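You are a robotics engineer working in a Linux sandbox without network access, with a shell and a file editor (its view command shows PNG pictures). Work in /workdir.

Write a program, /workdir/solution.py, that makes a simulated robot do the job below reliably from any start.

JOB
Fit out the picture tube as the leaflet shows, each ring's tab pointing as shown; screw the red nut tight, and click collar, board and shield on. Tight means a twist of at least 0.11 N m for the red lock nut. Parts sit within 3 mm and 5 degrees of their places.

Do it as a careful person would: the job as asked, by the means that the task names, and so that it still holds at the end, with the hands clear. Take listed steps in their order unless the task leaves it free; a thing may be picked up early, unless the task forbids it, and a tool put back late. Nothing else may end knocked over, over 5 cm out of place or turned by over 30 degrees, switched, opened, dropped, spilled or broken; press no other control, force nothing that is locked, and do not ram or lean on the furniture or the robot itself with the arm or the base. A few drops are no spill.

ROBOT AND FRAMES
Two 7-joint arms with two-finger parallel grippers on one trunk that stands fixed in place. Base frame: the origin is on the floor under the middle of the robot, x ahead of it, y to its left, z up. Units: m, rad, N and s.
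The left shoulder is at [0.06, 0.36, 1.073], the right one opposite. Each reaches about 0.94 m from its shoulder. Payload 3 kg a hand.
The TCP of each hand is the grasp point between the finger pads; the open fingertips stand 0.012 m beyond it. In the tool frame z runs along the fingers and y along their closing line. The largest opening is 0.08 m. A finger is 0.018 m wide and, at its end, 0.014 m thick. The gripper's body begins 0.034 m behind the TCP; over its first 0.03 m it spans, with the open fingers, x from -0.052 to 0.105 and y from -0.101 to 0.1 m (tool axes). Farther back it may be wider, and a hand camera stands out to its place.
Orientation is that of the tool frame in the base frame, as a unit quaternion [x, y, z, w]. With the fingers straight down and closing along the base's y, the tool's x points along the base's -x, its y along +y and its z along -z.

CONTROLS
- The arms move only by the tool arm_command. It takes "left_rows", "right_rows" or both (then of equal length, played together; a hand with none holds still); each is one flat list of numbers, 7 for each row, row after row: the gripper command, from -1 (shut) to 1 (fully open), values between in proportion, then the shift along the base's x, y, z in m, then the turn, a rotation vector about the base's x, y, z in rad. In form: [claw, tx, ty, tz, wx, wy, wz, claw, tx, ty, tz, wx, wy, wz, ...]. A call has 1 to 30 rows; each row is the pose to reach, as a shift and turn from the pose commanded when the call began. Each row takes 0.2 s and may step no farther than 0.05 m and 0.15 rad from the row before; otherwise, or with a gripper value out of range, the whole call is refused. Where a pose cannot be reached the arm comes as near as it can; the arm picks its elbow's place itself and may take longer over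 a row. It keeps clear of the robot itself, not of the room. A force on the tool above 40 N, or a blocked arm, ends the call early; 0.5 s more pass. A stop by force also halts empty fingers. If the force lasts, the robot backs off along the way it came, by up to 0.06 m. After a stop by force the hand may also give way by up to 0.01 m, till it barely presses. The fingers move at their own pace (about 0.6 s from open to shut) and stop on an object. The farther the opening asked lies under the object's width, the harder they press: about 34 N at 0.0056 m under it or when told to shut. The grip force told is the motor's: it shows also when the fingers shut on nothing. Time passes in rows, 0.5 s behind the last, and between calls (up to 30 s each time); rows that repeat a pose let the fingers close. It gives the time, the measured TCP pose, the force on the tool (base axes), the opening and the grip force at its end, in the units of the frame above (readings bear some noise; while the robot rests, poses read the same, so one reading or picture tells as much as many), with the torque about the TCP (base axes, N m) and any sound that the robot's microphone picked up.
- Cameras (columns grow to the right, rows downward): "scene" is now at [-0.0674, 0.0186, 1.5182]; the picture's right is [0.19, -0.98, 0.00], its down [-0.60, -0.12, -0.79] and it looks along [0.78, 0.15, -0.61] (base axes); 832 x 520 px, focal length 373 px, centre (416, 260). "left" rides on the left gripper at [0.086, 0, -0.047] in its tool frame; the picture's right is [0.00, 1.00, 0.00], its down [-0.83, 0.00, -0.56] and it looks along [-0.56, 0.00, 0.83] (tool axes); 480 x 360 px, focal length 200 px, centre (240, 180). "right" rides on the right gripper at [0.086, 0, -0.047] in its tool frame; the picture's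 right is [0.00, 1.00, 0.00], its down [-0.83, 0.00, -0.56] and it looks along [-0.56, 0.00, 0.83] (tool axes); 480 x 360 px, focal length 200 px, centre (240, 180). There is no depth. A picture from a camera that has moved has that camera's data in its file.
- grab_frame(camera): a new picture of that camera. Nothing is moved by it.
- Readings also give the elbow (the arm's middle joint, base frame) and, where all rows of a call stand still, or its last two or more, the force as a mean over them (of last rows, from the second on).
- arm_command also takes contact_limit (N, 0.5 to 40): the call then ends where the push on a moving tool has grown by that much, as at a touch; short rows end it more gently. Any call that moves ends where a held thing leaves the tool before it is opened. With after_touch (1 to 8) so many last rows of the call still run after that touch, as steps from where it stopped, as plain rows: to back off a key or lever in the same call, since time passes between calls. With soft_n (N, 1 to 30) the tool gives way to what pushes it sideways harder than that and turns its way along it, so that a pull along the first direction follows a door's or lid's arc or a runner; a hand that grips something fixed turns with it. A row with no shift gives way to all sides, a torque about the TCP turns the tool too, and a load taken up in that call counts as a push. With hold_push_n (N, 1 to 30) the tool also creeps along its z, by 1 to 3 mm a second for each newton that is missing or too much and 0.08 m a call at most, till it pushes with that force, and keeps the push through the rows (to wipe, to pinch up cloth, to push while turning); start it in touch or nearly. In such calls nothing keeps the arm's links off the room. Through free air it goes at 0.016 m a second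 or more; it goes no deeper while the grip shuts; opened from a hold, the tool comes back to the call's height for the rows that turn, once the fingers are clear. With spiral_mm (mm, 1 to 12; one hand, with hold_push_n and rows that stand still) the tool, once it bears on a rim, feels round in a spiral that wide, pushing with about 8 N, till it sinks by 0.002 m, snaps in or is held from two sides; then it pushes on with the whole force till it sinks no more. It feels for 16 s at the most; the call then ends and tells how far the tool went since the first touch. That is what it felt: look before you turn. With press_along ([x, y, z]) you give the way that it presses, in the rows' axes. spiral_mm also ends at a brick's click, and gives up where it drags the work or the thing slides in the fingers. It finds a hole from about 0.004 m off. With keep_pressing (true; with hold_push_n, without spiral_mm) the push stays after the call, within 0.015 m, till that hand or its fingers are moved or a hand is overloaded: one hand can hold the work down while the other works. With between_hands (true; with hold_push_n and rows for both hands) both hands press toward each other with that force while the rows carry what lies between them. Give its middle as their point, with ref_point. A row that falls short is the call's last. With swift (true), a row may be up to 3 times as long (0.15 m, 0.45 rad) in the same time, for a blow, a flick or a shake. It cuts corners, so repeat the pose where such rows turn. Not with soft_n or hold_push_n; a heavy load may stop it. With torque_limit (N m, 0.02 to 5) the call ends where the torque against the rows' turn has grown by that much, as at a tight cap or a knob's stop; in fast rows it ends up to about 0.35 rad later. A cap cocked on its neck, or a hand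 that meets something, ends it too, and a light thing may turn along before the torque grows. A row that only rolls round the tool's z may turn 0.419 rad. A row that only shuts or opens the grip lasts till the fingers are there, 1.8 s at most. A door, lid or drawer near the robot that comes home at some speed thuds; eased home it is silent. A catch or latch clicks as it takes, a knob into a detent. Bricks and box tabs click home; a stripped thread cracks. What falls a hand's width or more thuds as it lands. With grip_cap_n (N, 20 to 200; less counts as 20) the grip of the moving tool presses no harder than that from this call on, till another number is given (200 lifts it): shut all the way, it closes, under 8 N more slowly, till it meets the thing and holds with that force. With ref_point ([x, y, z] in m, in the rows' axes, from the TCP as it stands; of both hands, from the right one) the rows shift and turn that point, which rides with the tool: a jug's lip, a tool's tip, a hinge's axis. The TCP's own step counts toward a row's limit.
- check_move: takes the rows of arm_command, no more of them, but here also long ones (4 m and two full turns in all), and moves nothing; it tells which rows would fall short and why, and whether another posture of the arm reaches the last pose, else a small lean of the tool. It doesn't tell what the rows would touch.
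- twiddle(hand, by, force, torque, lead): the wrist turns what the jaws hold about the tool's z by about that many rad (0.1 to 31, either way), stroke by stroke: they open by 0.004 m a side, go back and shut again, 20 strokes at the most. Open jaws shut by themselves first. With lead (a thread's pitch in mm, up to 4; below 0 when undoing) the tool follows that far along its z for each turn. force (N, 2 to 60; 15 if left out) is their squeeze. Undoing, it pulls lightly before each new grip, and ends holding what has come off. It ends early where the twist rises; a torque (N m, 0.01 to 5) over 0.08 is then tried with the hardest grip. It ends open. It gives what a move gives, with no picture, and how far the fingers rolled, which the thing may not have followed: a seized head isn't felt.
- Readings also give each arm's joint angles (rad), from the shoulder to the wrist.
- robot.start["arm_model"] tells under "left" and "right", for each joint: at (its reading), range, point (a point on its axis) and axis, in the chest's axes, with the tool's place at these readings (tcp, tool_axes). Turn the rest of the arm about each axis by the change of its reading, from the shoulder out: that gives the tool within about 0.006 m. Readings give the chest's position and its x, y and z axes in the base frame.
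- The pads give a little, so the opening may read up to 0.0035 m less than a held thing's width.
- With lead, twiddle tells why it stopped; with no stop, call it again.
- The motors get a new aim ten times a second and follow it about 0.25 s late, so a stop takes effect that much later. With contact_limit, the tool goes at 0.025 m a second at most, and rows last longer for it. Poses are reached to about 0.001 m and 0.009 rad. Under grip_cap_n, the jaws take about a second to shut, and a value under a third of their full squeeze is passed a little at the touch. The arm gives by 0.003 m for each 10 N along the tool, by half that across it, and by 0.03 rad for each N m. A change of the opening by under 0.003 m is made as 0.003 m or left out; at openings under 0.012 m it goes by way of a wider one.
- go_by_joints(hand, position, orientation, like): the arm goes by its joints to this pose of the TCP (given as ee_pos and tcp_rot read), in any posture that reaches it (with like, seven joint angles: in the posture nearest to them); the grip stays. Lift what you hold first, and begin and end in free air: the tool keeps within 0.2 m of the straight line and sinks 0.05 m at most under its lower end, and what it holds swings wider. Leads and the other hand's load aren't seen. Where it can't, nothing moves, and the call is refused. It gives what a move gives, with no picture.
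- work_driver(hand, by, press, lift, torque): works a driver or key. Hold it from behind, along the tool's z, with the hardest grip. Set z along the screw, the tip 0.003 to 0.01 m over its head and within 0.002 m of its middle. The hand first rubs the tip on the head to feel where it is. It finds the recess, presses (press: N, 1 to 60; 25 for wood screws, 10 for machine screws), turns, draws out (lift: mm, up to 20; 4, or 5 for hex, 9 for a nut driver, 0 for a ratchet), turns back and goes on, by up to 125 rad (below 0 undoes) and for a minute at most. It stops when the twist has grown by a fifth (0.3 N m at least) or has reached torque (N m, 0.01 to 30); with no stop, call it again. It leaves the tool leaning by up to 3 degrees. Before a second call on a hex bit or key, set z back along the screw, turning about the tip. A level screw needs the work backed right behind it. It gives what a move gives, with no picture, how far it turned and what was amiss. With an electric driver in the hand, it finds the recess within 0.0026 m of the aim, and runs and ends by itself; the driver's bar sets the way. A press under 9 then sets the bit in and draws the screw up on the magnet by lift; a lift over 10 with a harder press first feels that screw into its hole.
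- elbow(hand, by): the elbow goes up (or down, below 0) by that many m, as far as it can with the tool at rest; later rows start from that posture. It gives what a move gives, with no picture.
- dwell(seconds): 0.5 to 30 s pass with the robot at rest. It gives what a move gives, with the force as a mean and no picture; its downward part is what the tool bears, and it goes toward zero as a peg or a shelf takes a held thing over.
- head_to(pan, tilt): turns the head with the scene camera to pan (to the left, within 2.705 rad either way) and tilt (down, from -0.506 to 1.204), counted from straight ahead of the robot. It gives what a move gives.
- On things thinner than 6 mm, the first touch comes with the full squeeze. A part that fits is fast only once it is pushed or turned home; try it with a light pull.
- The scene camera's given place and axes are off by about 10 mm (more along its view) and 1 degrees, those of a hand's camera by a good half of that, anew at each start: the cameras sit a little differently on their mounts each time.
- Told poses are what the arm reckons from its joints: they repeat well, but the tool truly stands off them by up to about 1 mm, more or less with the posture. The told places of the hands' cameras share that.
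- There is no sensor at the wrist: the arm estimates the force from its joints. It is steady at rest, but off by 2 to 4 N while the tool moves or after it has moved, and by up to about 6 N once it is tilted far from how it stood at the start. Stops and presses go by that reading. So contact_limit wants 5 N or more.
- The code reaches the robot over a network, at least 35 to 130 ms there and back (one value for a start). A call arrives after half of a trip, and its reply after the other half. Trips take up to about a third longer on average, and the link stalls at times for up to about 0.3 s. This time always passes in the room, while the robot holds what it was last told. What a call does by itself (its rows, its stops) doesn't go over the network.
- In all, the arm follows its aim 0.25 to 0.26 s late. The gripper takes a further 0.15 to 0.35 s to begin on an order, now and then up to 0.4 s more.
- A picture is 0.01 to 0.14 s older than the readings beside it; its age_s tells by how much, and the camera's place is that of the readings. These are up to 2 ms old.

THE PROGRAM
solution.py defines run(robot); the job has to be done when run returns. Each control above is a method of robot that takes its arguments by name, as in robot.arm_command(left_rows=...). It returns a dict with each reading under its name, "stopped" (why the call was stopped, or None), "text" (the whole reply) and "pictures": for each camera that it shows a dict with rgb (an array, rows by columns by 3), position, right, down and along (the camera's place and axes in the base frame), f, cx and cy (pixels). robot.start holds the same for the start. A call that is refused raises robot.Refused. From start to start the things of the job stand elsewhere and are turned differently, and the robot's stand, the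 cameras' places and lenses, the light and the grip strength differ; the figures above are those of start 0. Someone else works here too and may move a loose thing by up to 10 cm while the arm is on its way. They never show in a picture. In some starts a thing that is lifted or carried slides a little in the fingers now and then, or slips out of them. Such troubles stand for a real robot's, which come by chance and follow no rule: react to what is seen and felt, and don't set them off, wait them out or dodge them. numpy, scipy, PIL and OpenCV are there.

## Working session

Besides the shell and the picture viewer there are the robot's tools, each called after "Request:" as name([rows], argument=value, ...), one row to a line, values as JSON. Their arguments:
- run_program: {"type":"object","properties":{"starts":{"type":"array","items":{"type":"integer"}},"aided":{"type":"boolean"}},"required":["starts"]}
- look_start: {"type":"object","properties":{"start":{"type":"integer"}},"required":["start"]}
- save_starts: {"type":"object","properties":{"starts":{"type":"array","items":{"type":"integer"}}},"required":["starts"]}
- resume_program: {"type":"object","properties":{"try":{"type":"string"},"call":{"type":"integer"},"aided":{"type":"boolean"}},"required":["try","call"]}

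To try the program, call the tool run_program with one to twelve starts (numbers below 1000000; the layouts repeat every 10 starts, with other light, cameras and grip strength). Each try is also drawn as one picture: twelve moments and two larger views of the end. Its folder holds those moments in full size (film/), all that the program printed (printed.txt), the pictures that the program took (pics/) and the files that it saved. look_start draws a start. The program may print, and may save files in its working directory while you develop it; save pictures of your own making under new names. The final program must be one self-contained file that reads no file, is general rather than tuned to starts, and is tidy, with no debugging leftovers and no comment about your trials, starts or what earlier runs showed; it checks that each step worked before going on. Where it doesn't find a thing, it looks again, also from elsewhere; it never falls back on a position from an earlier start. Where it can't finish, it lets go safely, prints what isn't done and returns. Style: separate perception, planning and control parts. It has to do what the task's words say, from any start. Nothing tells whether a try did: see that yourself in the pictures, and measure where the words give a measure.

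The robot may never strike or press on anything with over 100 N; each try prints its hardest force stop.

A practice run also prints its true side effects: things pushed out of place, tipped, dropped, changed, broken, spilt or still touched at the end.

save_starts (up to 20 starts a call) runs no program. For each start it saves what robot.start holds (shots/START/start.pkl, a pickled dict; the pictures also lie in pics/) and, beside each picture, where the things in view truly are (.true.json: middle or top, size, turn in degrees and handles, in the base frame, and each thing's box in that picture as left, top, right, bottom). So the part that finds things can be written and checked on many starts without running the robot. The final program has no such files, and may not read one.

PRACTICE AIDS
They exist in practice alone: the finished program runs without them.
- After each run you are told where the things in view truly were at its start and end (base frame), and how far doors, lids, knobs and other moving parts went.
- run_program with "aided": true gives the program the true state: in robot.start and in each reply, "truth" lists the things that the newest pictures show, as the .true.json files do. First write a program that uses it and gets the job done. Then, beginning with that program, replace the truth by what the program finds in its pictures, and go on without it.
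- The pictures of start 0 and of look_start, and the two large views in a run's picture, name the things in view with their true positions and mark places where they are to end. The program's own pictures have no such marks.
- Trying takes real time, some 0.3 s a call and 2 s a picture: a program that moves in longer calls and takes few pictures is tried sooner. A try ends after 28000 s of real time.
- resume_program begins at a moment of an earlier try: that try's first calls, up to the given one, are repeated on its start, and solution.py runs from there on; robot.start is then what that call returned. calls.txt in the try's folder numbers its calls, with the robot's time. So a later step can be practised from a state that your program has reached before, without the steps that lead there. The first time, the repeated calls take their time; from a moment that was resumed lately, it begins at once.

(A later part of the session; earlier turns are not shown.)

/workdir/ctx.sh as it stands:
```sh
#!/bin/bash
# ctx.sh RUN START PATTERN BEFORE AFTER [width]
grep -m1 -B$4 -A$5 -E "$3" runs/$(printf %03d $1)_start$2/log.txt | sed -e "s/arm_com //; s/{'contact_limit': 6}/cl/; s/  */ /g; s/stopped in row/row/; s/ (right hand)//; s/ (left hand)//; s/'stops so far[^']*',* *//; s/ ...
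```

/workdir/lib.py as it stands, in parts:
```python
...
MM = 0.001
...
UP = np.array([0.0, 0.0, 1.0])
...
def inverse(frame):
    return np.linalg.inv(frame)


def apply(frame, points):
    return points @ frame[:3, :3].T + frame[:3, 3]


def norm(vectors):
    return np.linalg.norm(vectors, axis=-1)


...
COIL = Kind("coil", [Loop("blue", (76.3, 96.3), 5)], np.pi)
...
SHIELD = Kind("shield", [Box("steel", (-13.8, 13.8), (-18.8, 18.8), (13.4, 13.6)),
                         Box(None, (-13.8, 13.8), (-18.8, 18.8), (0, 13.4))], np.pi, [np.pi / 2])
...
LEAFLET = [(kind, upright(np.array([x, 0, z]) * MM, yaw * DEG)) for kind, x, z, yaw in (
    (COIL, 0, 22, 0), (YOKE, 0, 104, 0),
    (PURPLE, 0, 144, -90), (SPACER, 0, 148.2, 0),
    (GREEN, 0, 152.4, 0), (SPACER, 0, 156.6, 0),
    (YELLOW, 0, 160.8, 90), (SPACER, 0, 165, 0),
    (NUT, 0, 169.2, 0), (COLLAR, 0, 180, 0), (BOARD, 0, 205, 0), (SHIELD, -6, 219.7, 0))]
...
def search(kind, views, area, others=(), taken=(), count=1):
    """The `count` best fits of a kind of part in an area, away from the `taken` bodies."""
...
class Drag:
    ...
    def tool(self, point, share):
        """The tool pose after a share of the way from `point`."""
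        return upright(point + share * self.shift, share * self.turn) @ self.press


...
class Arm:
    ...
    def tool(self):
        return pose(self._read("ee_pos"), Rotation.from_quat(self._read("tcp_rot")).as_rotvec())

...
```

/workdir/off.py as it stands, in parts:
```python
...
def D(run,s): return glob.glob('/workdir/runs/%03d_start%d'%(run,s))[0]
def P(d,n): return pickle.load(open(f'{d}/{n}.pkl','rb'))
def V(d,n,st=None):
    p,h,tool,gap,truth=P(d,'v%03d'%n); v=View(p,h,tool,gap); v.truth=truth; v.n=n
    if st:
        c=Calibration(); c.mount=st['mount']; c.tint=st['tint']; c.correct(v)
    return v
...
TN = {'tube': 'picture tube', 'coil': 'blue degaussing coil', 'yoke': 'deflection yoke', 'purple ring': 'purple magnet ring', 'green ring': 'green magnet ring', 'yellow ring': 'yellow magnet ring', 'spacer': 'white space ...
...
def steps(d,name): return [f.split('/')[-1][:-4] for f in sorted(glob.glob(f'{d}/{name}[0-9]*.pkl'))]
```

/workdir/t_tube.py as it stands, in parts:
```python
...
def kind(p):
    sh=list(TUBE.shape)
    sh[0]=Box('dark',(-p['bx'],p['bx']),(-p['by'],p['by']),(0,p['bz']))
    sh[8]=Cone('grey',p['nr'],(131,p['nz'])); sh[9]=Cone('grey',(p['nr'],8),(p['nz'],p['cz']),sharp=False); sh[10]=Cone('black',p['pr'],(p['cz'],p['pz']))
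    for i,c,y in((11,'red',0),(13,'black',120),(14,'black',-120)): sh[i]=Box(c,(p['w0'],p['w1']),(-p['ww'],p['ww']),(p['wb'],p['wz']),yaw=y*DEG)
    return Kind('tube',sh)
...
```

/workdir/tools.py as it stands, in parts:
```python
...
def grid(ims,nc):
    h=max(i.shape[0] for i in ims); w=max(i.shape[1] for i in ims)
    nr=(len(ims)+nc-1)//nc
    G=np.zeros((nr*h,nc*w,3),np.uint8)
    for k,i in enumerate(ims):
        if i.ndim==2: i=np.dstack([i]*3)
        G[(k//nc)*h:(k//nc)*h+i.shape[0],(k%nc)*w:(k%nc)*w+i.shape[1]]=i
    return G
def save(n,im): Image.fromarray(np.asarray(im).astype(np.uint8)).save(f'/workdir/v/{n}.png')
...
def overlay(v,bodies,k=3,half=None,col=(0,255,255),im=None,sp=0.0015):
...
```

```bash
cd /workdir && cat > t.py <<'E'
from off import *
ims=[]
for s,ns in ((32,(104,105,106)),(33,(97,98,99))):
    d=D(23,s)
    for n in ns:
        st,(i,g,n)=P(d,'held_pose%03d'%n); v=V(d,n,st)
        t=[t for t in v.truth if t['name']=='tin shield'][0]
        c=apply(inverse(v.tool),np.array(t['centre']))*1000
        print(s,n,'true centre in tool',c,'grip centre',apply(g,6.8*MM*UP)*1000,t['tilt'],t['size'])
        im=overlay(v,[(SHIELD.shape,v.tool@g)],k=4)
        ims.append(im[640:1240,660:1260])
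save('a',grid(ims,3))
E
OMP_NUM_THREADS=1 python3 t.py
```

```text
32 104 true centre in tool [-0.86 -0.13  9.53] grip centre [0.19 0.   9.21] 0 [0.038, 0.028, 0.014]
32 105 true centre in tool [-0.72  0.23  9.21] grip centre [0.33 0.02 9.05] 1 [0.038, 0.028, 0.014]
32 106 true centre in tool [-6.9   0.77 15.03] grip centre [11.6  -1.1  24.14] 5 [0.038, 0.028, 0.014]
33 97 true centre in tool [ 0.59 -1.19  9.77] grip centre [-0.24  0.    8.63] 0 [0.038, 0.028, 0.014]
33 98 true centre in tool [ 0.05 -0.21  9.38] grip centre [1.13 0.02 9.39] 2 [0.038, 0.028, 0.014]
33 99 true centre in tool [ 1.04 -1.47 13.45] grip centre [ 4.77  0.35 16.39] 26 [0.038, 0.028, 0.014]
```

View /workdir/v/a.png

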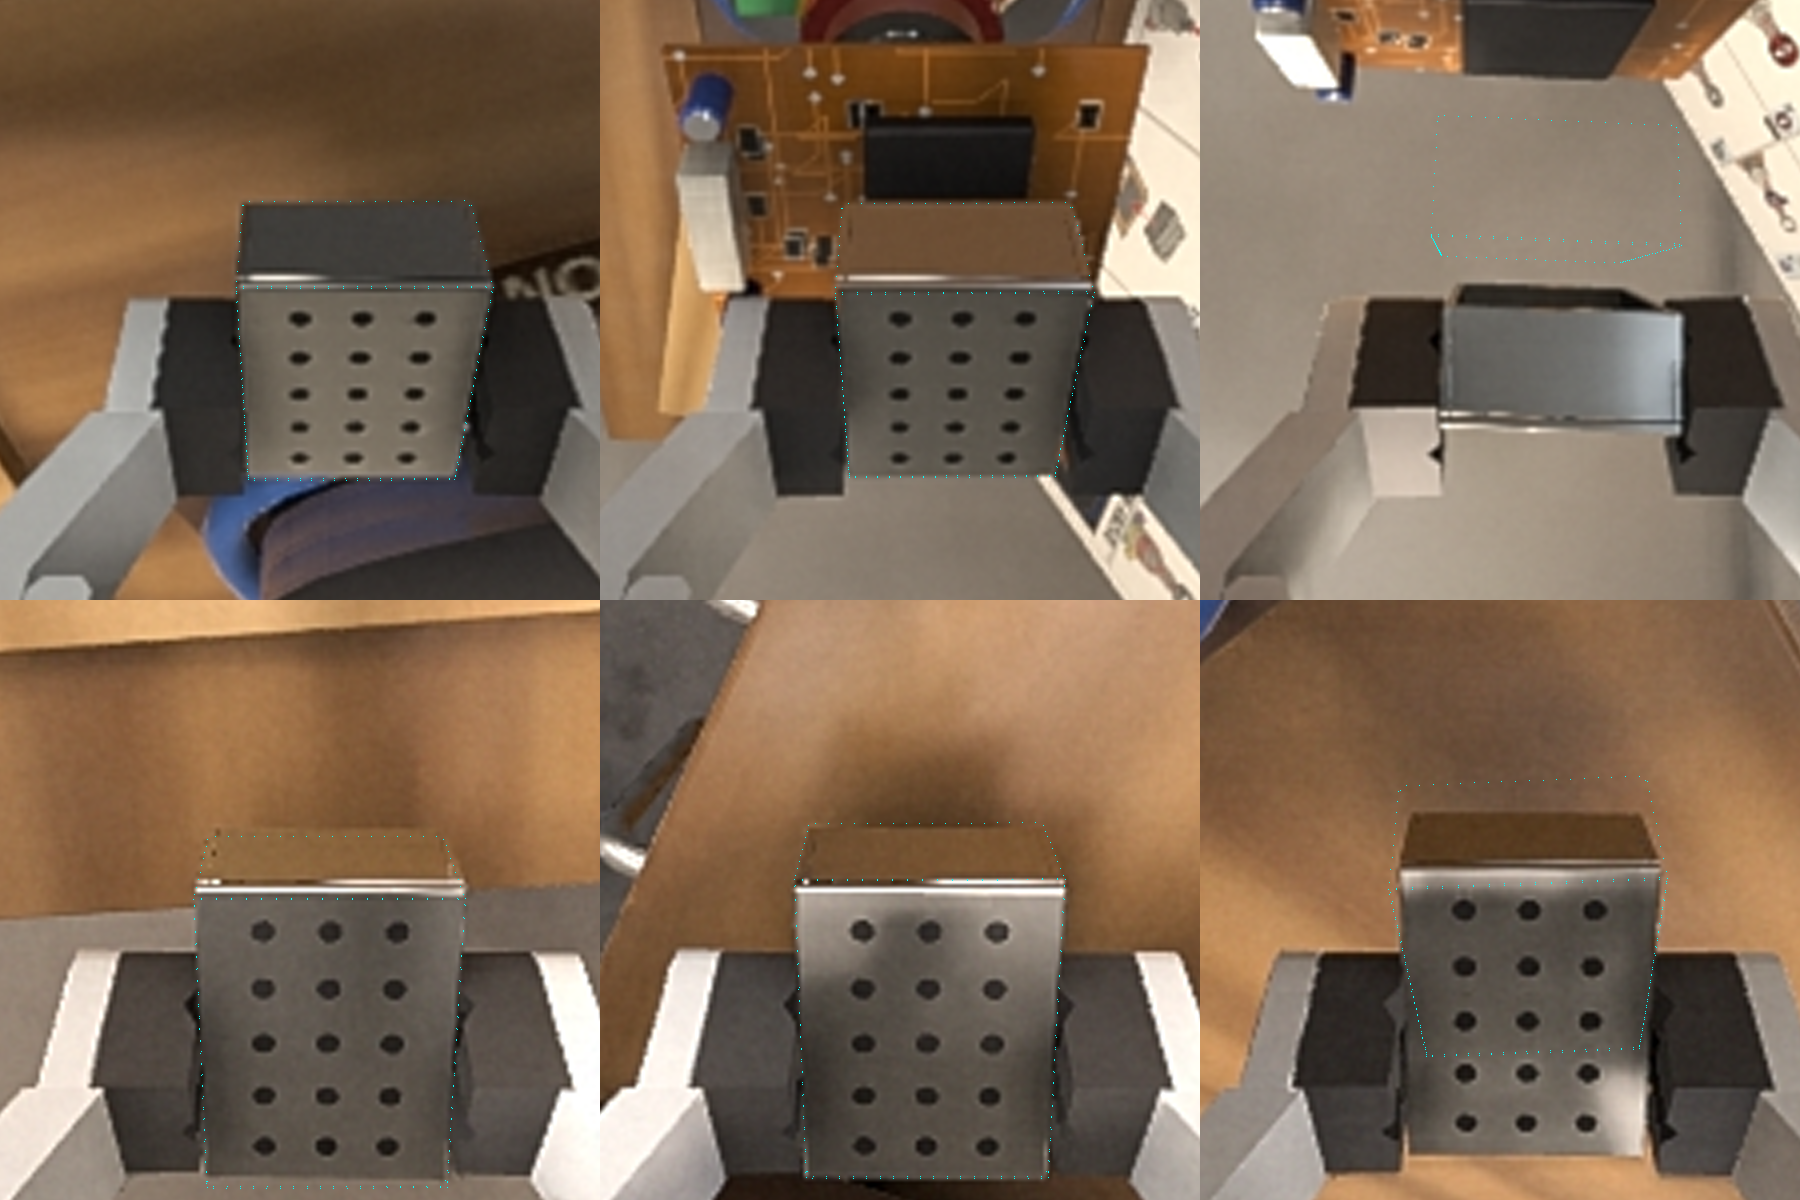

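```bash
cd /workdir && cat > held.py <<'E'
import re,glob,sys,numpy as np
for f in sorted(sum([glob.glob('runs/%s_start*/log.txt'%r) for r in sys.argv[1:]],[])):
    for l in open(f):
        m=re.search(r'held_pose v(\d+) ([a-z ]*)\[.*?t(\d+) ERR \[(.*?)\] yaw (\S+) tilt (\d+) d(NONE|\[.*?\]) \| (.*)',l)
        if m and 'coil' not in m[2]:
            e=np.array(m[4].split(),float); d=None if m[7]=='NONE' else np.array(m[7][1:-1].split(),float)
            if d is None or np.abs(d[:3]).max()>1.8 or np.abs(d[3:]).max()>3.5 or np.abs(e).max()>2.2 or abs(int(m[3])-int(m[6]))>3: print(f[5:-8],'v'+m[1],m[2],'t',m[3],m[6],'ERR',m[4],'yaw',m[5],'d',m[7],m[8])
E
python3 held.py 022 023 | sed 's/  */ /g'; sed -n 1,110p src/30_camera.py
```

```text
022_start22 v22 yoke t 6 6 ERR 1. 1.3 -0.6 yaw 36 d NONE 0.51/0.45 0.52/0.47
022_start22 v23 yoke t 0 1 ERR -1.6 1.1 -0.9 yaw 36 d NONE 0.62/0.47 0.62/0.50
022_start22 v45 yoke t 0 1 ERR 0.1 -1.1 0.1 yaw -1 d NONE 0.67/0.50 0.60/0.52
022_start22 v82 spacer t 0 4 ERR -0.1 0.6 -1.6 yaw 0 d [-0.5 0.4 -0.4 -0. -0.1 -0. ] 0.23/0.52 0.39/0.11
022_start22 v83 spacer t 0 5 ERR -0.3 1. -2. yaw 0 d [ 0.1 0.1 -0.1 0.1 0.3 0. ] 0.42/0.54 0.46/0.38
022_start23 v35 yoke t 10 10 ERR -1.3 -0.3 3. yaw 174 d NONE 0.54/0.33 0.57/0.46
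022_start23 v36 yoke t 0 0 ERR -1.2 0.9 3.5 yaw 175 d NONE 0.49/0.36 0.52/0.44
022_start23 v60 spacer t 8 0 ERR 1.4 0.9 -2.9 yaw 0 d [-1.3 -0.2 4.2 -0.5 8.1 0.1] 0.15/0.34 0.29/0.55
022_start23 v94 collar t 0 0 ERR -0.7 0.2 1.6 yaw 0 d NONE 0.50/0.31 0.50/0.27
022_start23 v112 board t 0 0 ERR 0.4 0.4 -1.1 yaw -0 d NONE 0.26/0.46 0.29/0.34
022_start23 v128 shield t 4 1 ERR 0.1 2.9 -1. yaw -0 d [ 1.7 -0. 0.6 -0.1 4. 0.1] 0.50/0.64 0.50/0.73
022_start25 v61 yellow ring t 0 0 ERR -0.7 1.2 0.2 yaw 0 d [-0.2 -0.2 -0.1 1.3 0.2 -4.1] 0.61/0.72 0.67/0.81
022_start25 v65 spacer t 6 0 ERR 1.2 2.5 1.9 yaw 0 d [-1.1 -0.1 -1. -0. 6.1 0. ] 0.34/0.57 0.03/0.18
022_start25 v66 spacer t 0 6 ERR 0.7 2. 1.8 yaw 0 d NONE -0.21/0.48 0.24/0.30
022_start25 v86 shield t 20 20 ERR -0.8 0.1 -0.2 yaw -0 d NONE 0.50/0.45 0.50/0.34
022_start27 v87 shield t 5 0 ERR 1. 0. -1.1 yaw -0 d [-0.4 -0. -0.1 -0.1 -4.7 0.2] 0.50/0.94 0.50/0.49
022_start27 v88 shield t 0 4 ERR 1.3 0.1 -0.2 yaw -1 d [ 0. -0. 0.1 0.1 0.1 0. ] 0.50/0.72 0.50/0.76
022_start29 v31 yoke t 5 4 ERR 0.3 -0.1 1. yaw -0 d NONE 0.65/0.44 0.66/0.45
022_start29 v32 yoke t 0 0 ERR 0.3 -1.2 1.3 yaw 0 d NONE 0.55/0.40 0.60/0.35
022_start29 v55 spacer t 1 5 ERR -1.1 -0.1 -2.3 yaw 0 d [-1. 0.4 -0.6 0.2 1.3 0.1] 0.41/0.52 0.42/0.56
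022_start29 v65 spacer t 0 0 ERR -0.8 -0.3 0.4 yaw 0 d NONE 0.15/0.29 0.43/0.40
022_start29 v66 spacer t 0 0 ERR 0.2 0.1 0.4 yaw 0 d NONE -0.06/0.37 0.21/0.37
023_start30 v20 yoke t 11 11 ERR -0.7 -1.5 -0.2 yaw 1 d NONE 0.56/0.42 0.58/0.42
023_start30 v21 yoke t 0 1 ERR -0.7 -0.9 0.2 yaw 2 d NONE 0.58/0.44 0.57/0.49
023_start30 v37 board t 0 1 ERR -1.7 3.1 1.1 yaw -1 d NONE 0.37/0.43 0.35/0.51
023_start30 v38 board t 0 0 ERR -0.6 2.9 0.4 yaw -1 d NONE 0.22/0.45 0.23/0.28
023_start30 v50 purple ring t 1 1 ERR -2.4 0.9 2.6 yaw 1 d [ 1.3 -0. 1. 0.4 1.1 -1.5] 0.86/0.64 0.86/0.69
023_start30 v70 yellow ring t 2 0 ERR 0.8 -1.5 2.4 yaw -0 d [ 1. -0. 0.6 0.5 -1. -0.6] 0.57/0.68 0.54/0.70
023_start30 v71 yellow ring t 0 2 ERR 0.2 0.8 2.5 yaw 0 d [-0. 0. 0. 0. -0.3 0.4] 0.82/0.74 0.82/0.78
023_start30 v108 shield t 1 5 ERR -5.1 -2.2 -3.4 yaw 1 d [-5.1 0. 2.8 -0.1 -1.6 -0.1] 0.50/0.53 0.50/0.65
023_start30 v109 shield t 14 9 ERR -1. -2.5 -1.6 yaw 2 d [ 3.4 -0.1 -3.1 0.1 -13.8 -1.2] 0.50/0.37 0.50/0.73
023_start32 v23 yoke t 1 0 ERR 0.5 2.4 1.6 yaw -36 d [-0.2 -0.4 0.4 0.3 -1.1 -0.6] 0.61/0.55 0.62/0.50
023_start32 v105 shield t 38 1 ERR -1.3 9.3 -12. yaw -3 d [12.9 -0.2 10.3 -1.3 38.5 3. ] 0.50/0.43 0.50/0.64
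023_start32 v106 shield t 0 5 ERR -3.4 7.8 -18.9 yaw -1 d NONE 0.50/0.17 0.50/0.12
023_start32 v107 shield t 1 6 ERR -3.8 12.2 -21.3 yaw -1 d NONE 0.50/0.00 0.50/0.08
023_start32 v108 shield t 41 48 ERR -23.8 8.2 -8.7 yaw -3 d NONE 0.50/0.00 0.50/0.18
023_start33 v34 yoke t 10 10 ERR -0.2 0.2 1.2 yaw -24 d NONE 0.63/0.42 0.64/0.37
023_start33 v35 yoke t 0 0 ERR -0.4 0.1 0.6 yaw -24 d NONE 0.66/0.41 0.67/0.44
023_start33 v67 spacer t 0 0 ERR 1. 0.8 0.7 yaw 0 d NONE 0.01/0.38 0.29/0.35
023_start33 v68 spacer t 0 1 ERR 0.4 1.2 3.4 yaw 0 d NONE 0.23/0.37 0.38/0.46
023_start33 v90 collar t 0 0 ERR 0.7 -0.1 2.5 yaw 0 d NONE 0.50/0.23 0.50/0.23
023_start33 v93 board t 1 0 ERR -0.5 2.3 -0.9 yaw 0 d [-0.5 0.1 1.1 0.3 -0.5 -0.2] 0.38/0.67 0.41/0.79
023_start33 v98 shield t 27 2 ERR -2.5 6.4 -5. yaw 3 d [ 6.7 0.2 7.4 1.3 26.5 -2.1] 0.50/0.13 0.50/0.52
023_start33 v99 shield t 0 26 ERR -3.4 -1.7 -3.3 yaw 3 d NONE 0.50/0.47 0.50/0.55
023_start34 v44 board t 1 0 ERR 1.1 0.8 -0.4 yaw 0 d [ 0.1 0. -0.5 -2.1 -1.1 9. ] 0.31/0.26 0.41/0.58
023_start34 v99 collar t 28 28 ERR -0.4 -0. 0.8 yaw 0 d NONE 0.50/0.08 0.50/0.21
023_start36 v65 spacer t 0 0 ERR -1.2 0.1 -0.3 yaw 0 d NONE 0.15/0.66 0.33/0.57
023_start36 v66 spacer t 0 0 ERR -0.6 -0. -0. yaw 0 d NONE -0.13/0.48 0.07/0.31
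023_start37 v86 shield t 5 0 ERR 1.1 0.2 1.6 yaw -2 d [ 0.4 -0. 0. -0.2 -0.3 1.1] 0.50/0.65 0.50/0.11
023_start37 v87 shield t 2 5 ERR 2.1 -1.6 0.5 yaw -2 d [ 2.2 0. 1. -0.2 2.2 0.8] 0.50/0.61 0.50/0.36
023_start38 v33 board t 1 2 ERR 0. 0.6 -0.4 yaw 1 d [6.6 0.2 4.3 0.2 1. 0.3] 0.25/0.25 0.49/0.66
023_start38 v66 yellow ring t 1 0 ERR 0. -1. 3. yaw 0 d [-0. 0.1 0.1 0.1 0.6 -0.4] 0.85/0.82 0.85/0.84
# ======================================================================================
# Perception
# ======================================================================================

# Colour classes as (low, high) ranges of hue (degrees), saturation and value, in a picture
# whose white balance and brightness have been evened out.
ANY = (-999, 999)
COLOURS = {
    "purple": ((253, 310), (0.2, 9), (0.15, 9)),
    "green": ((85, 175), (0.2, 9), (0.15, 9)),
    "yellow": ((40, 75), (0.4, 9), (0.4, 9)),
    "red": ((-25, 14), (0.42, 9), (0.15, 9)),
    "blue": ((200, 252), (0.2, 9), (0.15, 9)),
    "copper": ((11, 26), (0.54, 9), (0.2, 9)),
    "brown": ((16, 36), (0.54, 9), (0.25, 9)),
    "tan": ((14, 36), (0.38, 9), (0.22, 9)),
    "wood": ((20, 42), (0.25, 0.62), (0.2, 9)),
    "table": ((20, 42), (0.25, 0.7), (0.4, 9)),
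    "white": (ANY, (-9, 0.24), (0.52, 9)),
    "steel": (ANY, (-9, 0.24), (0.36, 9)),
    "grey": (ANY, (-9, 0.2), (0.33, 9)),
    "dark": (ANY, ANY, (-9, 0.42)),
    "black": (ANY, (-9, 0.5), (-9, 0.35)),
}
LOOK_ALIKE = ({"white", "steel", "grey"}, {"dark", "black"}, {"copper", "brown", "tan", "wood"})


def alike(colour, other):
    return colour == other or any({colour, other} <= group for group in LOOK_ALIKE)


def colour_match(hsv, colour):
    """How well (0 to 1) each pixel fits a colour class."""
    match = np.ones(hsv.shape[:-1], np.float32)
    for channel, ((low, high), softness) in enumerate(zip(COLOURS[colour], (6, 0.12, 0.14))):
        inside = np.minimum(hsv[..., channel] - low, high - hsv[..., channel])
        match *= np.clip(0.5 + inside / softness, 0, 1)
    return match


def sample(image, pixels):
    """Bilinear samples of `image` at pixels[..., (column, row)]."""
    flat = pixels.reshape(-1, 2).astype(np.float32)
    padded = np.zeros((len(flat) // 1000 + 1, 1000, 2), np.float32)
    padded.reshape(-1, 2)[:len(flat)] = flat
    values = cv2.remap(image, padded, None, cv2.INTER_LINEAR, borderMode=cv2.BORDER_REPLICATE)
    values = values.reshape(-1, *image.shape[2:])[:len(flat)]
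    return values.reshape(pixels.shape[:-1] + image.shape[2:])


def camera_pose(picture):
    axes = np.transpose([picture["right"], picture["down"], picture["along"]])
    return pose(picture["position"], Rotation.from_matrix(axes).as_rotvec())


class View:
    """A picture of a hand camera with the place that it was taken from."""

    def __init__(self, picture, hand, tool, gap):
        self.hand, self.tool, self.gap = hand, tool, gap
        self.rgb = np.asarray(picture["rgb"], np.uint8)
        self.focal = float(picture["f"])
        self.centre = np.array([picture["cx"], picture["cy"]], float) - 0.5
        self.told = self.camera = camera_pose(picture)
        self.body = Body(hand_kind(round(gap / MM)), tool)
        self.maps = {}

    def finger_tint(self):
        """The colour cast, read off the grey fingers."""
        spots = [(0.0105, side * (self.gap / 2 + y), z) for side in (-1, 1)
                 for y in (0.008, 0.011, 0.014) for z in (-0.018, -0.021, -0.024)]
        colours = sample(self.rgb, self.project(apply(self.tool, np.array(spots)))[0]) + 1.0
        return np.median(colours / colours[:, 1:2], axis=0)

    def balance(self, tint):
        """Evens out the colour cast, and the brightness by that of the wood in view."""
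        hsv = cv2.cvtColor(np.float32(self.rgb / (255 * tint)), cv2.COLOR_RGB2HSV)
        hsv[..., 0] = (hsv[..., 0] + 40) % 360 - 40
        wood = hsv[colour_match(hsv, "wood") > 0.5, 2]
        if len(wood) > 3000:
            hsv[..., 2] *= np.clip(0.62 / np.quantile(wood, 0.6), 0.7, 1.6)
        self.hsv, self.maps = hsv, {}
        self.open = self.open_mask()
        pixels = np.dstack(np.meshgrid(*map(np.arange, self.rgb.shape[1::-1]))).astype(float)
        self.steepness = np.float32(np.maximum(-self.rays(pixels)[..., 2], 0) * self.open)
        self.steepness[0], self.steepness[:, 0], self.steepness[:, -1] = 0, 0, 0
        self.smooth = cv2.GaussianBlur(np.float32(self.rgb) / 255, (0, 0), 0.6)

    def colour(self, name):
        if name not in self.maps:
            self.maps[name] = colour_match(self.hsv, name)
        return self.maps[name]

    @property
    def eye(self):
        return self.camera[:3, 3]

    def project(self, points):
        """Pixels and depths of `points`."""
        local = (points - self.eye) @ self.camera[:3, :3]
        depth = np.maximum(local[..., 2], 1e-4)
        return self.centre + self.focal * local[..., :2] / depth[..., None], depth

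    def rays(self, pixels):
        local = np.concatenate([(pixels - self.centre) / self.focal, np.ones_like(pixels[..., :1])], -1)
        return unit(local @ self.camera[:3, :3].T)

    def open_mask(self):
        """1 where the camera's own hand does not hide the room."""
        mask = np.ones(self.rgb.shape[:2], np.uint8)
```

```bash
cd /workdir && cat > slides.py <<'E'
from off import *
import sys
for d in sorted(sum([glob.glob('/workdir/runs/%s_start*'%r) for r in sys.argv[1:]],[])):
    last=None
    for name in steps(d,'held_pose'):
        st,(i,g,n)=P(d,name); p,h,tool,gap,truth=P(d,'v%03d'%n); kind=LEAFLET[i][0]
        T=[t for t in truth or [] if t['name']==TN[kind.name]]
        if not T or kind is COIL: last=None; continue
        t=min(T,key=lambda t:norm(np.array(t['centre'])-tool[:3,3])); c=apply(inverse(tool),np.array(t['centre']))*1000
        if last and last[0]==i and last[1]==n-1 and norm(c-last[2])>2.0: print(d[-11:],name,kind.name,last[2],'->',c,'tilt',last[3],t['tilt'],'gap',gap)
        last=(i,n,c,t['tilt'])
E
OMP_NUM_THREADS=1 python3 slides.py 019 022 023; for s in 34 33; do grep -B7 -A7 "slipped" runs/023_start$s/log.txt | grep -v "^--" | sed -e "s/arm_com //; s/{'contact_limit': 6}/cl/; s/  */ /g" | grep "TAKE\|held_pose\|left the\|confirm\|fitted\|LINE\|SET_" | cut -c1-180; done
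```

```text
/019_start8 held_pose038 yoke [ 0.32 -0.09 44.73] -> [ 2.61 -2.38 45.54] tilt 4 1 gap 0.0285
/019_start8 held_pose073 yellow ring [ 5.51 -5.59 12.46] -> [ 3.98 -6.95 11.32] tilt 0 0 gap 0.0411
/019_start8 held_pose091 collar [-0.85  0.11  9.12] -> [-0.48  0.64  6.61] tilt 1 2 gap 0.0303
/019_start8 held_pose098 collar [1.34 1.19 9.01] -> [1.92 1.21 4.6 ] tilt 0 1 gap 0.0303
023_start30 held_pose050 purple ring [ 2.5   5.41 10.39] -> [ 2.36  5.58 13.12] tilt 0 1 gap 0.0412
023_start32 held_pose106 shield [-0.72  0.23  9.21] -> [-6.9   0.77 15.03] tilt 1 5 gap 0.0278
023_start32 held_pose107 shield [-6.9   0.77 15.03] -> [-10.38   0.63  16.27] tilt 5 6 gap 0.0275
023_start32 held_pose108 shield [-10.38   0.63  16.27] -> [-9.54 -0.68 18.29] tilt 6 48 gap 0.0275
023_start33 held_pose068 spacer [ 0.77 -0.83  9.73] -> [ 0.87 -1.15 12.5 ] tilt 0 1 gap 0.0372
023_start33 held_pose090 collar [ 0.57 -1.37 10.56] -> [ 0.74  0.02 12.61] tilt 1 0 gap 0.03
023_start33 held_pose099 shield [ 0.05 -0.21  9.38] -> [ 1.04 -1.47 13.45] tilt 2 26 gap 0.0274
023_start34 held_pose023 yoke [-0.2  -1.51 35.95] -> [-1.03  0.62 36.17] tilt 3 0 gap 0.0285
023_start34 held_pose061 green ring [ 5.66  3.15 11.04] -> [ 7.59  3.48 12.05] tilt 0 1 gap 0.0416
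 558 c308 confirm v80 nut [777.9, -225.1, 876.3] y-5 t0 ERR [-0.2 -0.1 0.8] yaw 0 tilt 0 | 0.70/0.93 0.73/0.93 0.58/0.94 0.58/0.93
 558 c308 TAKE nut right yaw 45 lean -10 cost 1.2 goal [0.671, 0.167, 1.029]
 567 c315 held_pose v81 nut [777.7, -225.4, 923.4] y-5 t0 ERR [-0.4 0.6 -0.1] yaw 0 tilt 0 d[-0. 0. -0.2 -0. -0. 0. ] | 0.73/0.89 0.73/0.88
 567 c315 LINE_UP
 570 c316 r {} [711.9, -23.6, 1130.3] F [0.5, -0.5, -0.4] gap 0.0061 J3 0.396 ['heard: thud', 'stopped in row 11 (right hand): the held thing left the tool']
 591 c327 confirm v85 nut [733.5, -81.9, 872.5] y6 t12 ERR [ 0.6 1.5 -0.1] yaw 0 tilt 12 | 0.71/0.53 0.72/0.92 0.56/0.55 0.61/0.84
 603 c332 confirm v87 nut [733.8, -83.2, 873.1] y8 t14 ERR [0.6 0.1 0.5] yaw 0 tilt 12 | 0.46/0.52 0.65/0.90 0.55/0.45 0.66/0.71
 741 c364 confirm v93 collar [709.9, -231.2, 876.3] y-0 t0 ERR [-1.1 -0.2 0.8] yaw 0 tilt 1 | 0.87/0.94 0.88/0.93 0.79/0.94 0.80/0.93
 741 c364 TAKE collar right yaw 45 lean -10 cost 1.9 goal [0.671, 0.167, 1.04]
 750 c371 held_pose v94 collar [709.6, -231.3, 923.8] y0 t1 ERR [-0.3 -0.2 0.3] yaw 0 tilt 2 d[ 0.1 -0.1 -0.5 0. 1. -0. ] | 0.50/0.96 0.50/0.32
 750 c371 LINE_UP
 754 c372 r {} [681.9, -45.1, 1130.5] F [0.6, -1.5, -0.9] gap 0.0 J3 0.176 ['heard: thud', 'stopped in row 10 (right hand): the held thing left the tool']
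 772 c382 confirm v98 collar [689.2, -89.6, 875.5] y-0 t28 ERR [-0.2 -0. 0.5] yaw 0 tilt 28 | 0.37/0.42 0.57/0.73 0.32/0.43 0.59/0.78
 772 c382 TAKE collar left yaw 300 lean 10 cost 1.5 goal [0.671, 0.167, 1.04]
 220 c116 confirm v37 yoke [795.4, 262.5, 863.4] y46 t5 ERR [-0.9 1.2 0.2] yaw -0 tilt 4 | 0.59/0.56 0.65/0.69 0.65/0.68 0.63/0.58 0.66/0.69 0.66/0.69
 226 c120 confirm v39 yoke [795.0, 262.6, 863.4] y46 t5 ERR [-1.1 1.2 0.2] yaw -0 tilt 4 | 0.61/0.58 0.61/0.72 0.62/0.72 0.61/0.57 0.64/0.71 0.64/0.71
 226 c120 TAKE yoke left yaw 165 lean 0 cost 1.3 goal [0.706, 0.046, 0.964]
 236 c127 held_pose v40 yoke [795.0, 263.6, 910.4] y45 t5 ERR [-0. 1.2 1.3] yaw -1 tilt 4 d[ 0.4 0. 0.2 0. -0.1 0.7] | 0.63/0.61 0.65/0.61
 236 c127 LINE_UP
 238 c128 l {} [779.9, 258.9, 1093.0] F [-1.3, -1.0, -0.9] gap 0.0 J3 0.414 ['heard: thud', 'stopped in row 4 (left hand): the held thing left the tool']
 257 c138 confirm v44 yoke [789.3, 251.8, 863.9] y51 t4 ERR [-0.4 -0.1 0.8] yaw 0 tilt 4 | 0.58/0.49 0.54/0.64 0.65/0.70 0.58/0.57 0.63/0.70 0.63/0.70
 262 c142 confirm v46 yoke [789.5, 252.8, 863.4] y51 t5 ERR [-0.4 0.5 0.3] yaw -0 tilt 4 | 0.60/0.57 0.64/0.73 0.64/0.73 0.60/0.55 0.65/0.70 0.64/0.71
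```

```bash
cd /workdir && for s in 30 32 34 36 38 33 31 37; do echo -n "$s: "; grep -E "fitted_pose.*coil|CENTRE" runs/023_start$s/log.txt | sed -E 's/.*CENTRE.*/C/; s/.*ERR (\[[^]]*\]).*off(\[[^]]*\]).*/\2/' | awk '{gsub(/[\[\]]/," "); if ($1=="C") printf "| "; else printf "(%s %s y%s) ",$1,$2,$6}'; grep -m2 "held_pose.*coil" runs/023_start$s/log.txt | tail -1 | grep -o " t[0-9]* "; done; ./ctx.sh 23 34 'did not close' 9 26 170 | grep -v "find_th\|RECOVER\|ATTEMPT\|APPROACH"; ./ctx.sh 23 30 'met something' 4 6 170| grep -v "find_th\|RECOVER\|ATTEMPT\|APPROACH"
```

```text
30: (3. 1. y-0.5) (2. 0.7 y-0.5) (1.9 0.9 y-0.6) | (0.1 -0.4 y-0.6) (1.6 0.9 y-0.1)  t1 
32: (-1.5 0.2 y1.3) (-2.3 1.1 y1.4) (-2.2 1.5 y1.4) | (-0.3 0.8 y1.8) (-1.4 1.2 y1.6)  t10 
34: (0.3 0.5 y0.1)  t1 
36: (1.2 0.1 y-0.3)  t0 
38: (-2.1 0.4 y0.6) (-2.8 0.4 y0.5) (-2.7 0.3 y0.7) | (0. -0.2 y0.6) (-0.5 -0.1 y0.6)  t14 
33: (-2.2 -0.2 y0.5) (-3. -0.3 y0.4) (-2.9 -0.2 y0.5) | (-0.1 1.9 y0.2)  t10 
31: (2. -0.1 y0.4) (1.9 -1.3 y0.5) (2. -0.7 y0.4) | (-1.4 -0.6 y0.8) (-1. -0.4 y0.2)  t8 
37: (-1. 0.6 y-0.6) (-0.8 1.3 y-0.7) (-0.8 0.9 y-0.7)  t1 
 155 c83 DRAG board left shift [-91.4 40.7 0. ] turn -20
 160 c86 l cl [937.7, 198.8, 895.9] F [1.0, -1.5, 3.8] gap 0.0 J3 0.237 ['row 10: TOUCH']
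 166 c87 l {'push': 8} [850.4, 237.0, 896.0] F [3.1, -4.2, 7.5] gap 0.0 J3 0.309 []
 168 c89 FIND board
 184 c97 confirm v34 board [841.1, 233.2, 859.9] y59 t0 ERR [0.1 0.2 0.2] yaw 0 tilt 0 | 0.57/0.87 0.58/0.87 0.56/0.81 0.54/0.82
 184 c97 TAKE board left yaw 0 lean 15 cost 2.8 goal [0.79, 0.353, 0.861]
 192 c102 l cl [841.4, 234.7, 874.3] F [-1.0, -2.0, 1.8] gap 0.08 J3 0.084 ['row 11: TOUCH']
 196 c105 FAILED the fingers did not close on the board
 202 c110 confirm v36 board [841.4, 233.5, 859.5] y59 t0 ERR [ 0.4 0.5 -0.2] yaw 0 tilt 0 | 0.53/0.79 0.52/0.76 0.55/0.79 0.54/0.80
 202 c110 TAKE board left yaw 0 lean 15 cost 3.1 goal [0.79, 0.353, 0.861]
 210 c115 l cl [836.2, 224.3, 874.2] F [0.4, -1.4, 1.8] gap 0.0797 J3 0.079 ['row 11: TOUCH']
 214 c118 FAILED the fingers did not close on the board
 223 c123 confirm v38 yoke [674.9, 445.1, 863.9] y158 t5 ERR [-0.2 0.6 0.7] yaw -1 tilt 4 | 0.63/0.62 0.70/0.67 0.70/0.69 0.63/0.62 0.70/0.69 0.69/0.68
 223 c123 TAKE yoke left yaw 165 lean 0 cost 1.2 goal [0.67, 0.167, 0.964]
 230 c128 l cl [681.1, 442.0, 940.6] F [-0.7, -1.3, 1.4] gap 0.0426 J3 0.192 []
 234 c132 held_pose v39 yoke [676.1, 444.0, 910.7] y159 t4 ERR [-0.6 0. 0.6] yaw -0 tilt 4 d[-1.6 -0.2 0. 0.1 -1.5 -0. ] | 0.72/0.61 0.69/0.63
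 234 c132 LINE_UP
 241 c134 held_pose v40 yoke [670.0, 167.8, 1094.7] y15 t0 ERR [0.2 0.8 0.7] yaw -0 tilt 0 d[-0.4 -0.1 -0. 0.1 -0.4 0.4] | 0.53/0.59 0.52/0.58
 241 c134 track_tube v40 [671.4, 168.1, 860.3] y15 t0 ERR [0.5 0.9 0.3] yaw -0 tilt 0 | 0.55/0.81
 243 c136 PUT_ON
 249 c137 l cl [671.2, 167.4, 1077.9] F [-0.6, -1.0, 0.7] gap 0.0285 J3 0.599 []
 253 c138 l cl [671.6, 167.2, 1042.0] F [-0.8, 0.7, 2.0] gap 0.0285 J3 0.588 []
 256 c141 fitted_pose v41 yoke [671.6, 168.0, 964.4] y15 t0 ERR [-0.2 1.1 0.4] yaw -0 tilt 0 off[ 0.1 0.2 0.1 -0.2 0.3 0.1] | 0.62/0.60 0.64/0.62 0.68/0.62 0.65/0.58
 256 c141 track_tube v41 [671.1, 168.3, 860.3] y15 t0 ERR [0.2 1. 0.3] yaw -0 tilt 0 | 0.42/0.77
 270 c146 confirm v43 board [841.9, 234.1, 858.9] y60 t0 ERR [-0.1 1.1 -0.8] yaw -0 tilt 0 | 0.54/0.83 0.55/0.85 0.54/0.81 0.54/0.82
 270 c146 TAKE board left yaw 0 lean 15 cost 3.3 goal [0.79, 0.363, 0.861]
 279 c151 l cl [843.1, 235.1, 873.9] F [-1.5, -1.9, 0.6] gap 0.0797 J3 0.284 ['row 11: TOUCH']
 284 c156 held_pose v44 board [843.2, 233.9, 907.4] y74 t1 ERR [ 1.1 0.8 -0.4] yaw 0 tilt 0 d[ 0.1 0. -0.5 -2.1 -1.1 9. ] | 0.31/0.26 0.41/0.58
 736 c368 confirm v96 board [800.2, 348.0, 860.0] y-83 t0 ERR [ 0.2 -1. 0.2] yaw 0 tilt 0 | 0.59/0.79 0.59/0.79 0.60/0.80 0.60/0.80
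 736 c368 TAKE board left yaw 0 lean 0 cost 0.2 goal [0.695, 0.162, 1.065]
 743 c371 l cl [800.5, 348.0, 880.6] F [-0.6, 0.3, 2.2] gap 0.0702 J3 -0.019 ['row 9: TOUCH']
 743 c371 FAILED the fingers met something on the way to the board
 749 c376 confirm v98 board [800.2, 348.1, 860.0] y-83 t0 ERR [ 0.2 -0.9 0.3] yaw 0 tilt 0 | 0.56/0.73 0.58/0.72 0.56/0.76 0.56/0.76
 749 c376 TAKE board left yaw 90 lean 0 cost 0.5 goal [0.695, 0.162, 1.065]
 755 c379 l cl [800.1, 348.2, 876.7] F [0.7, -0.1, 3.6] gap 0.08 J3 -0.244 []
```

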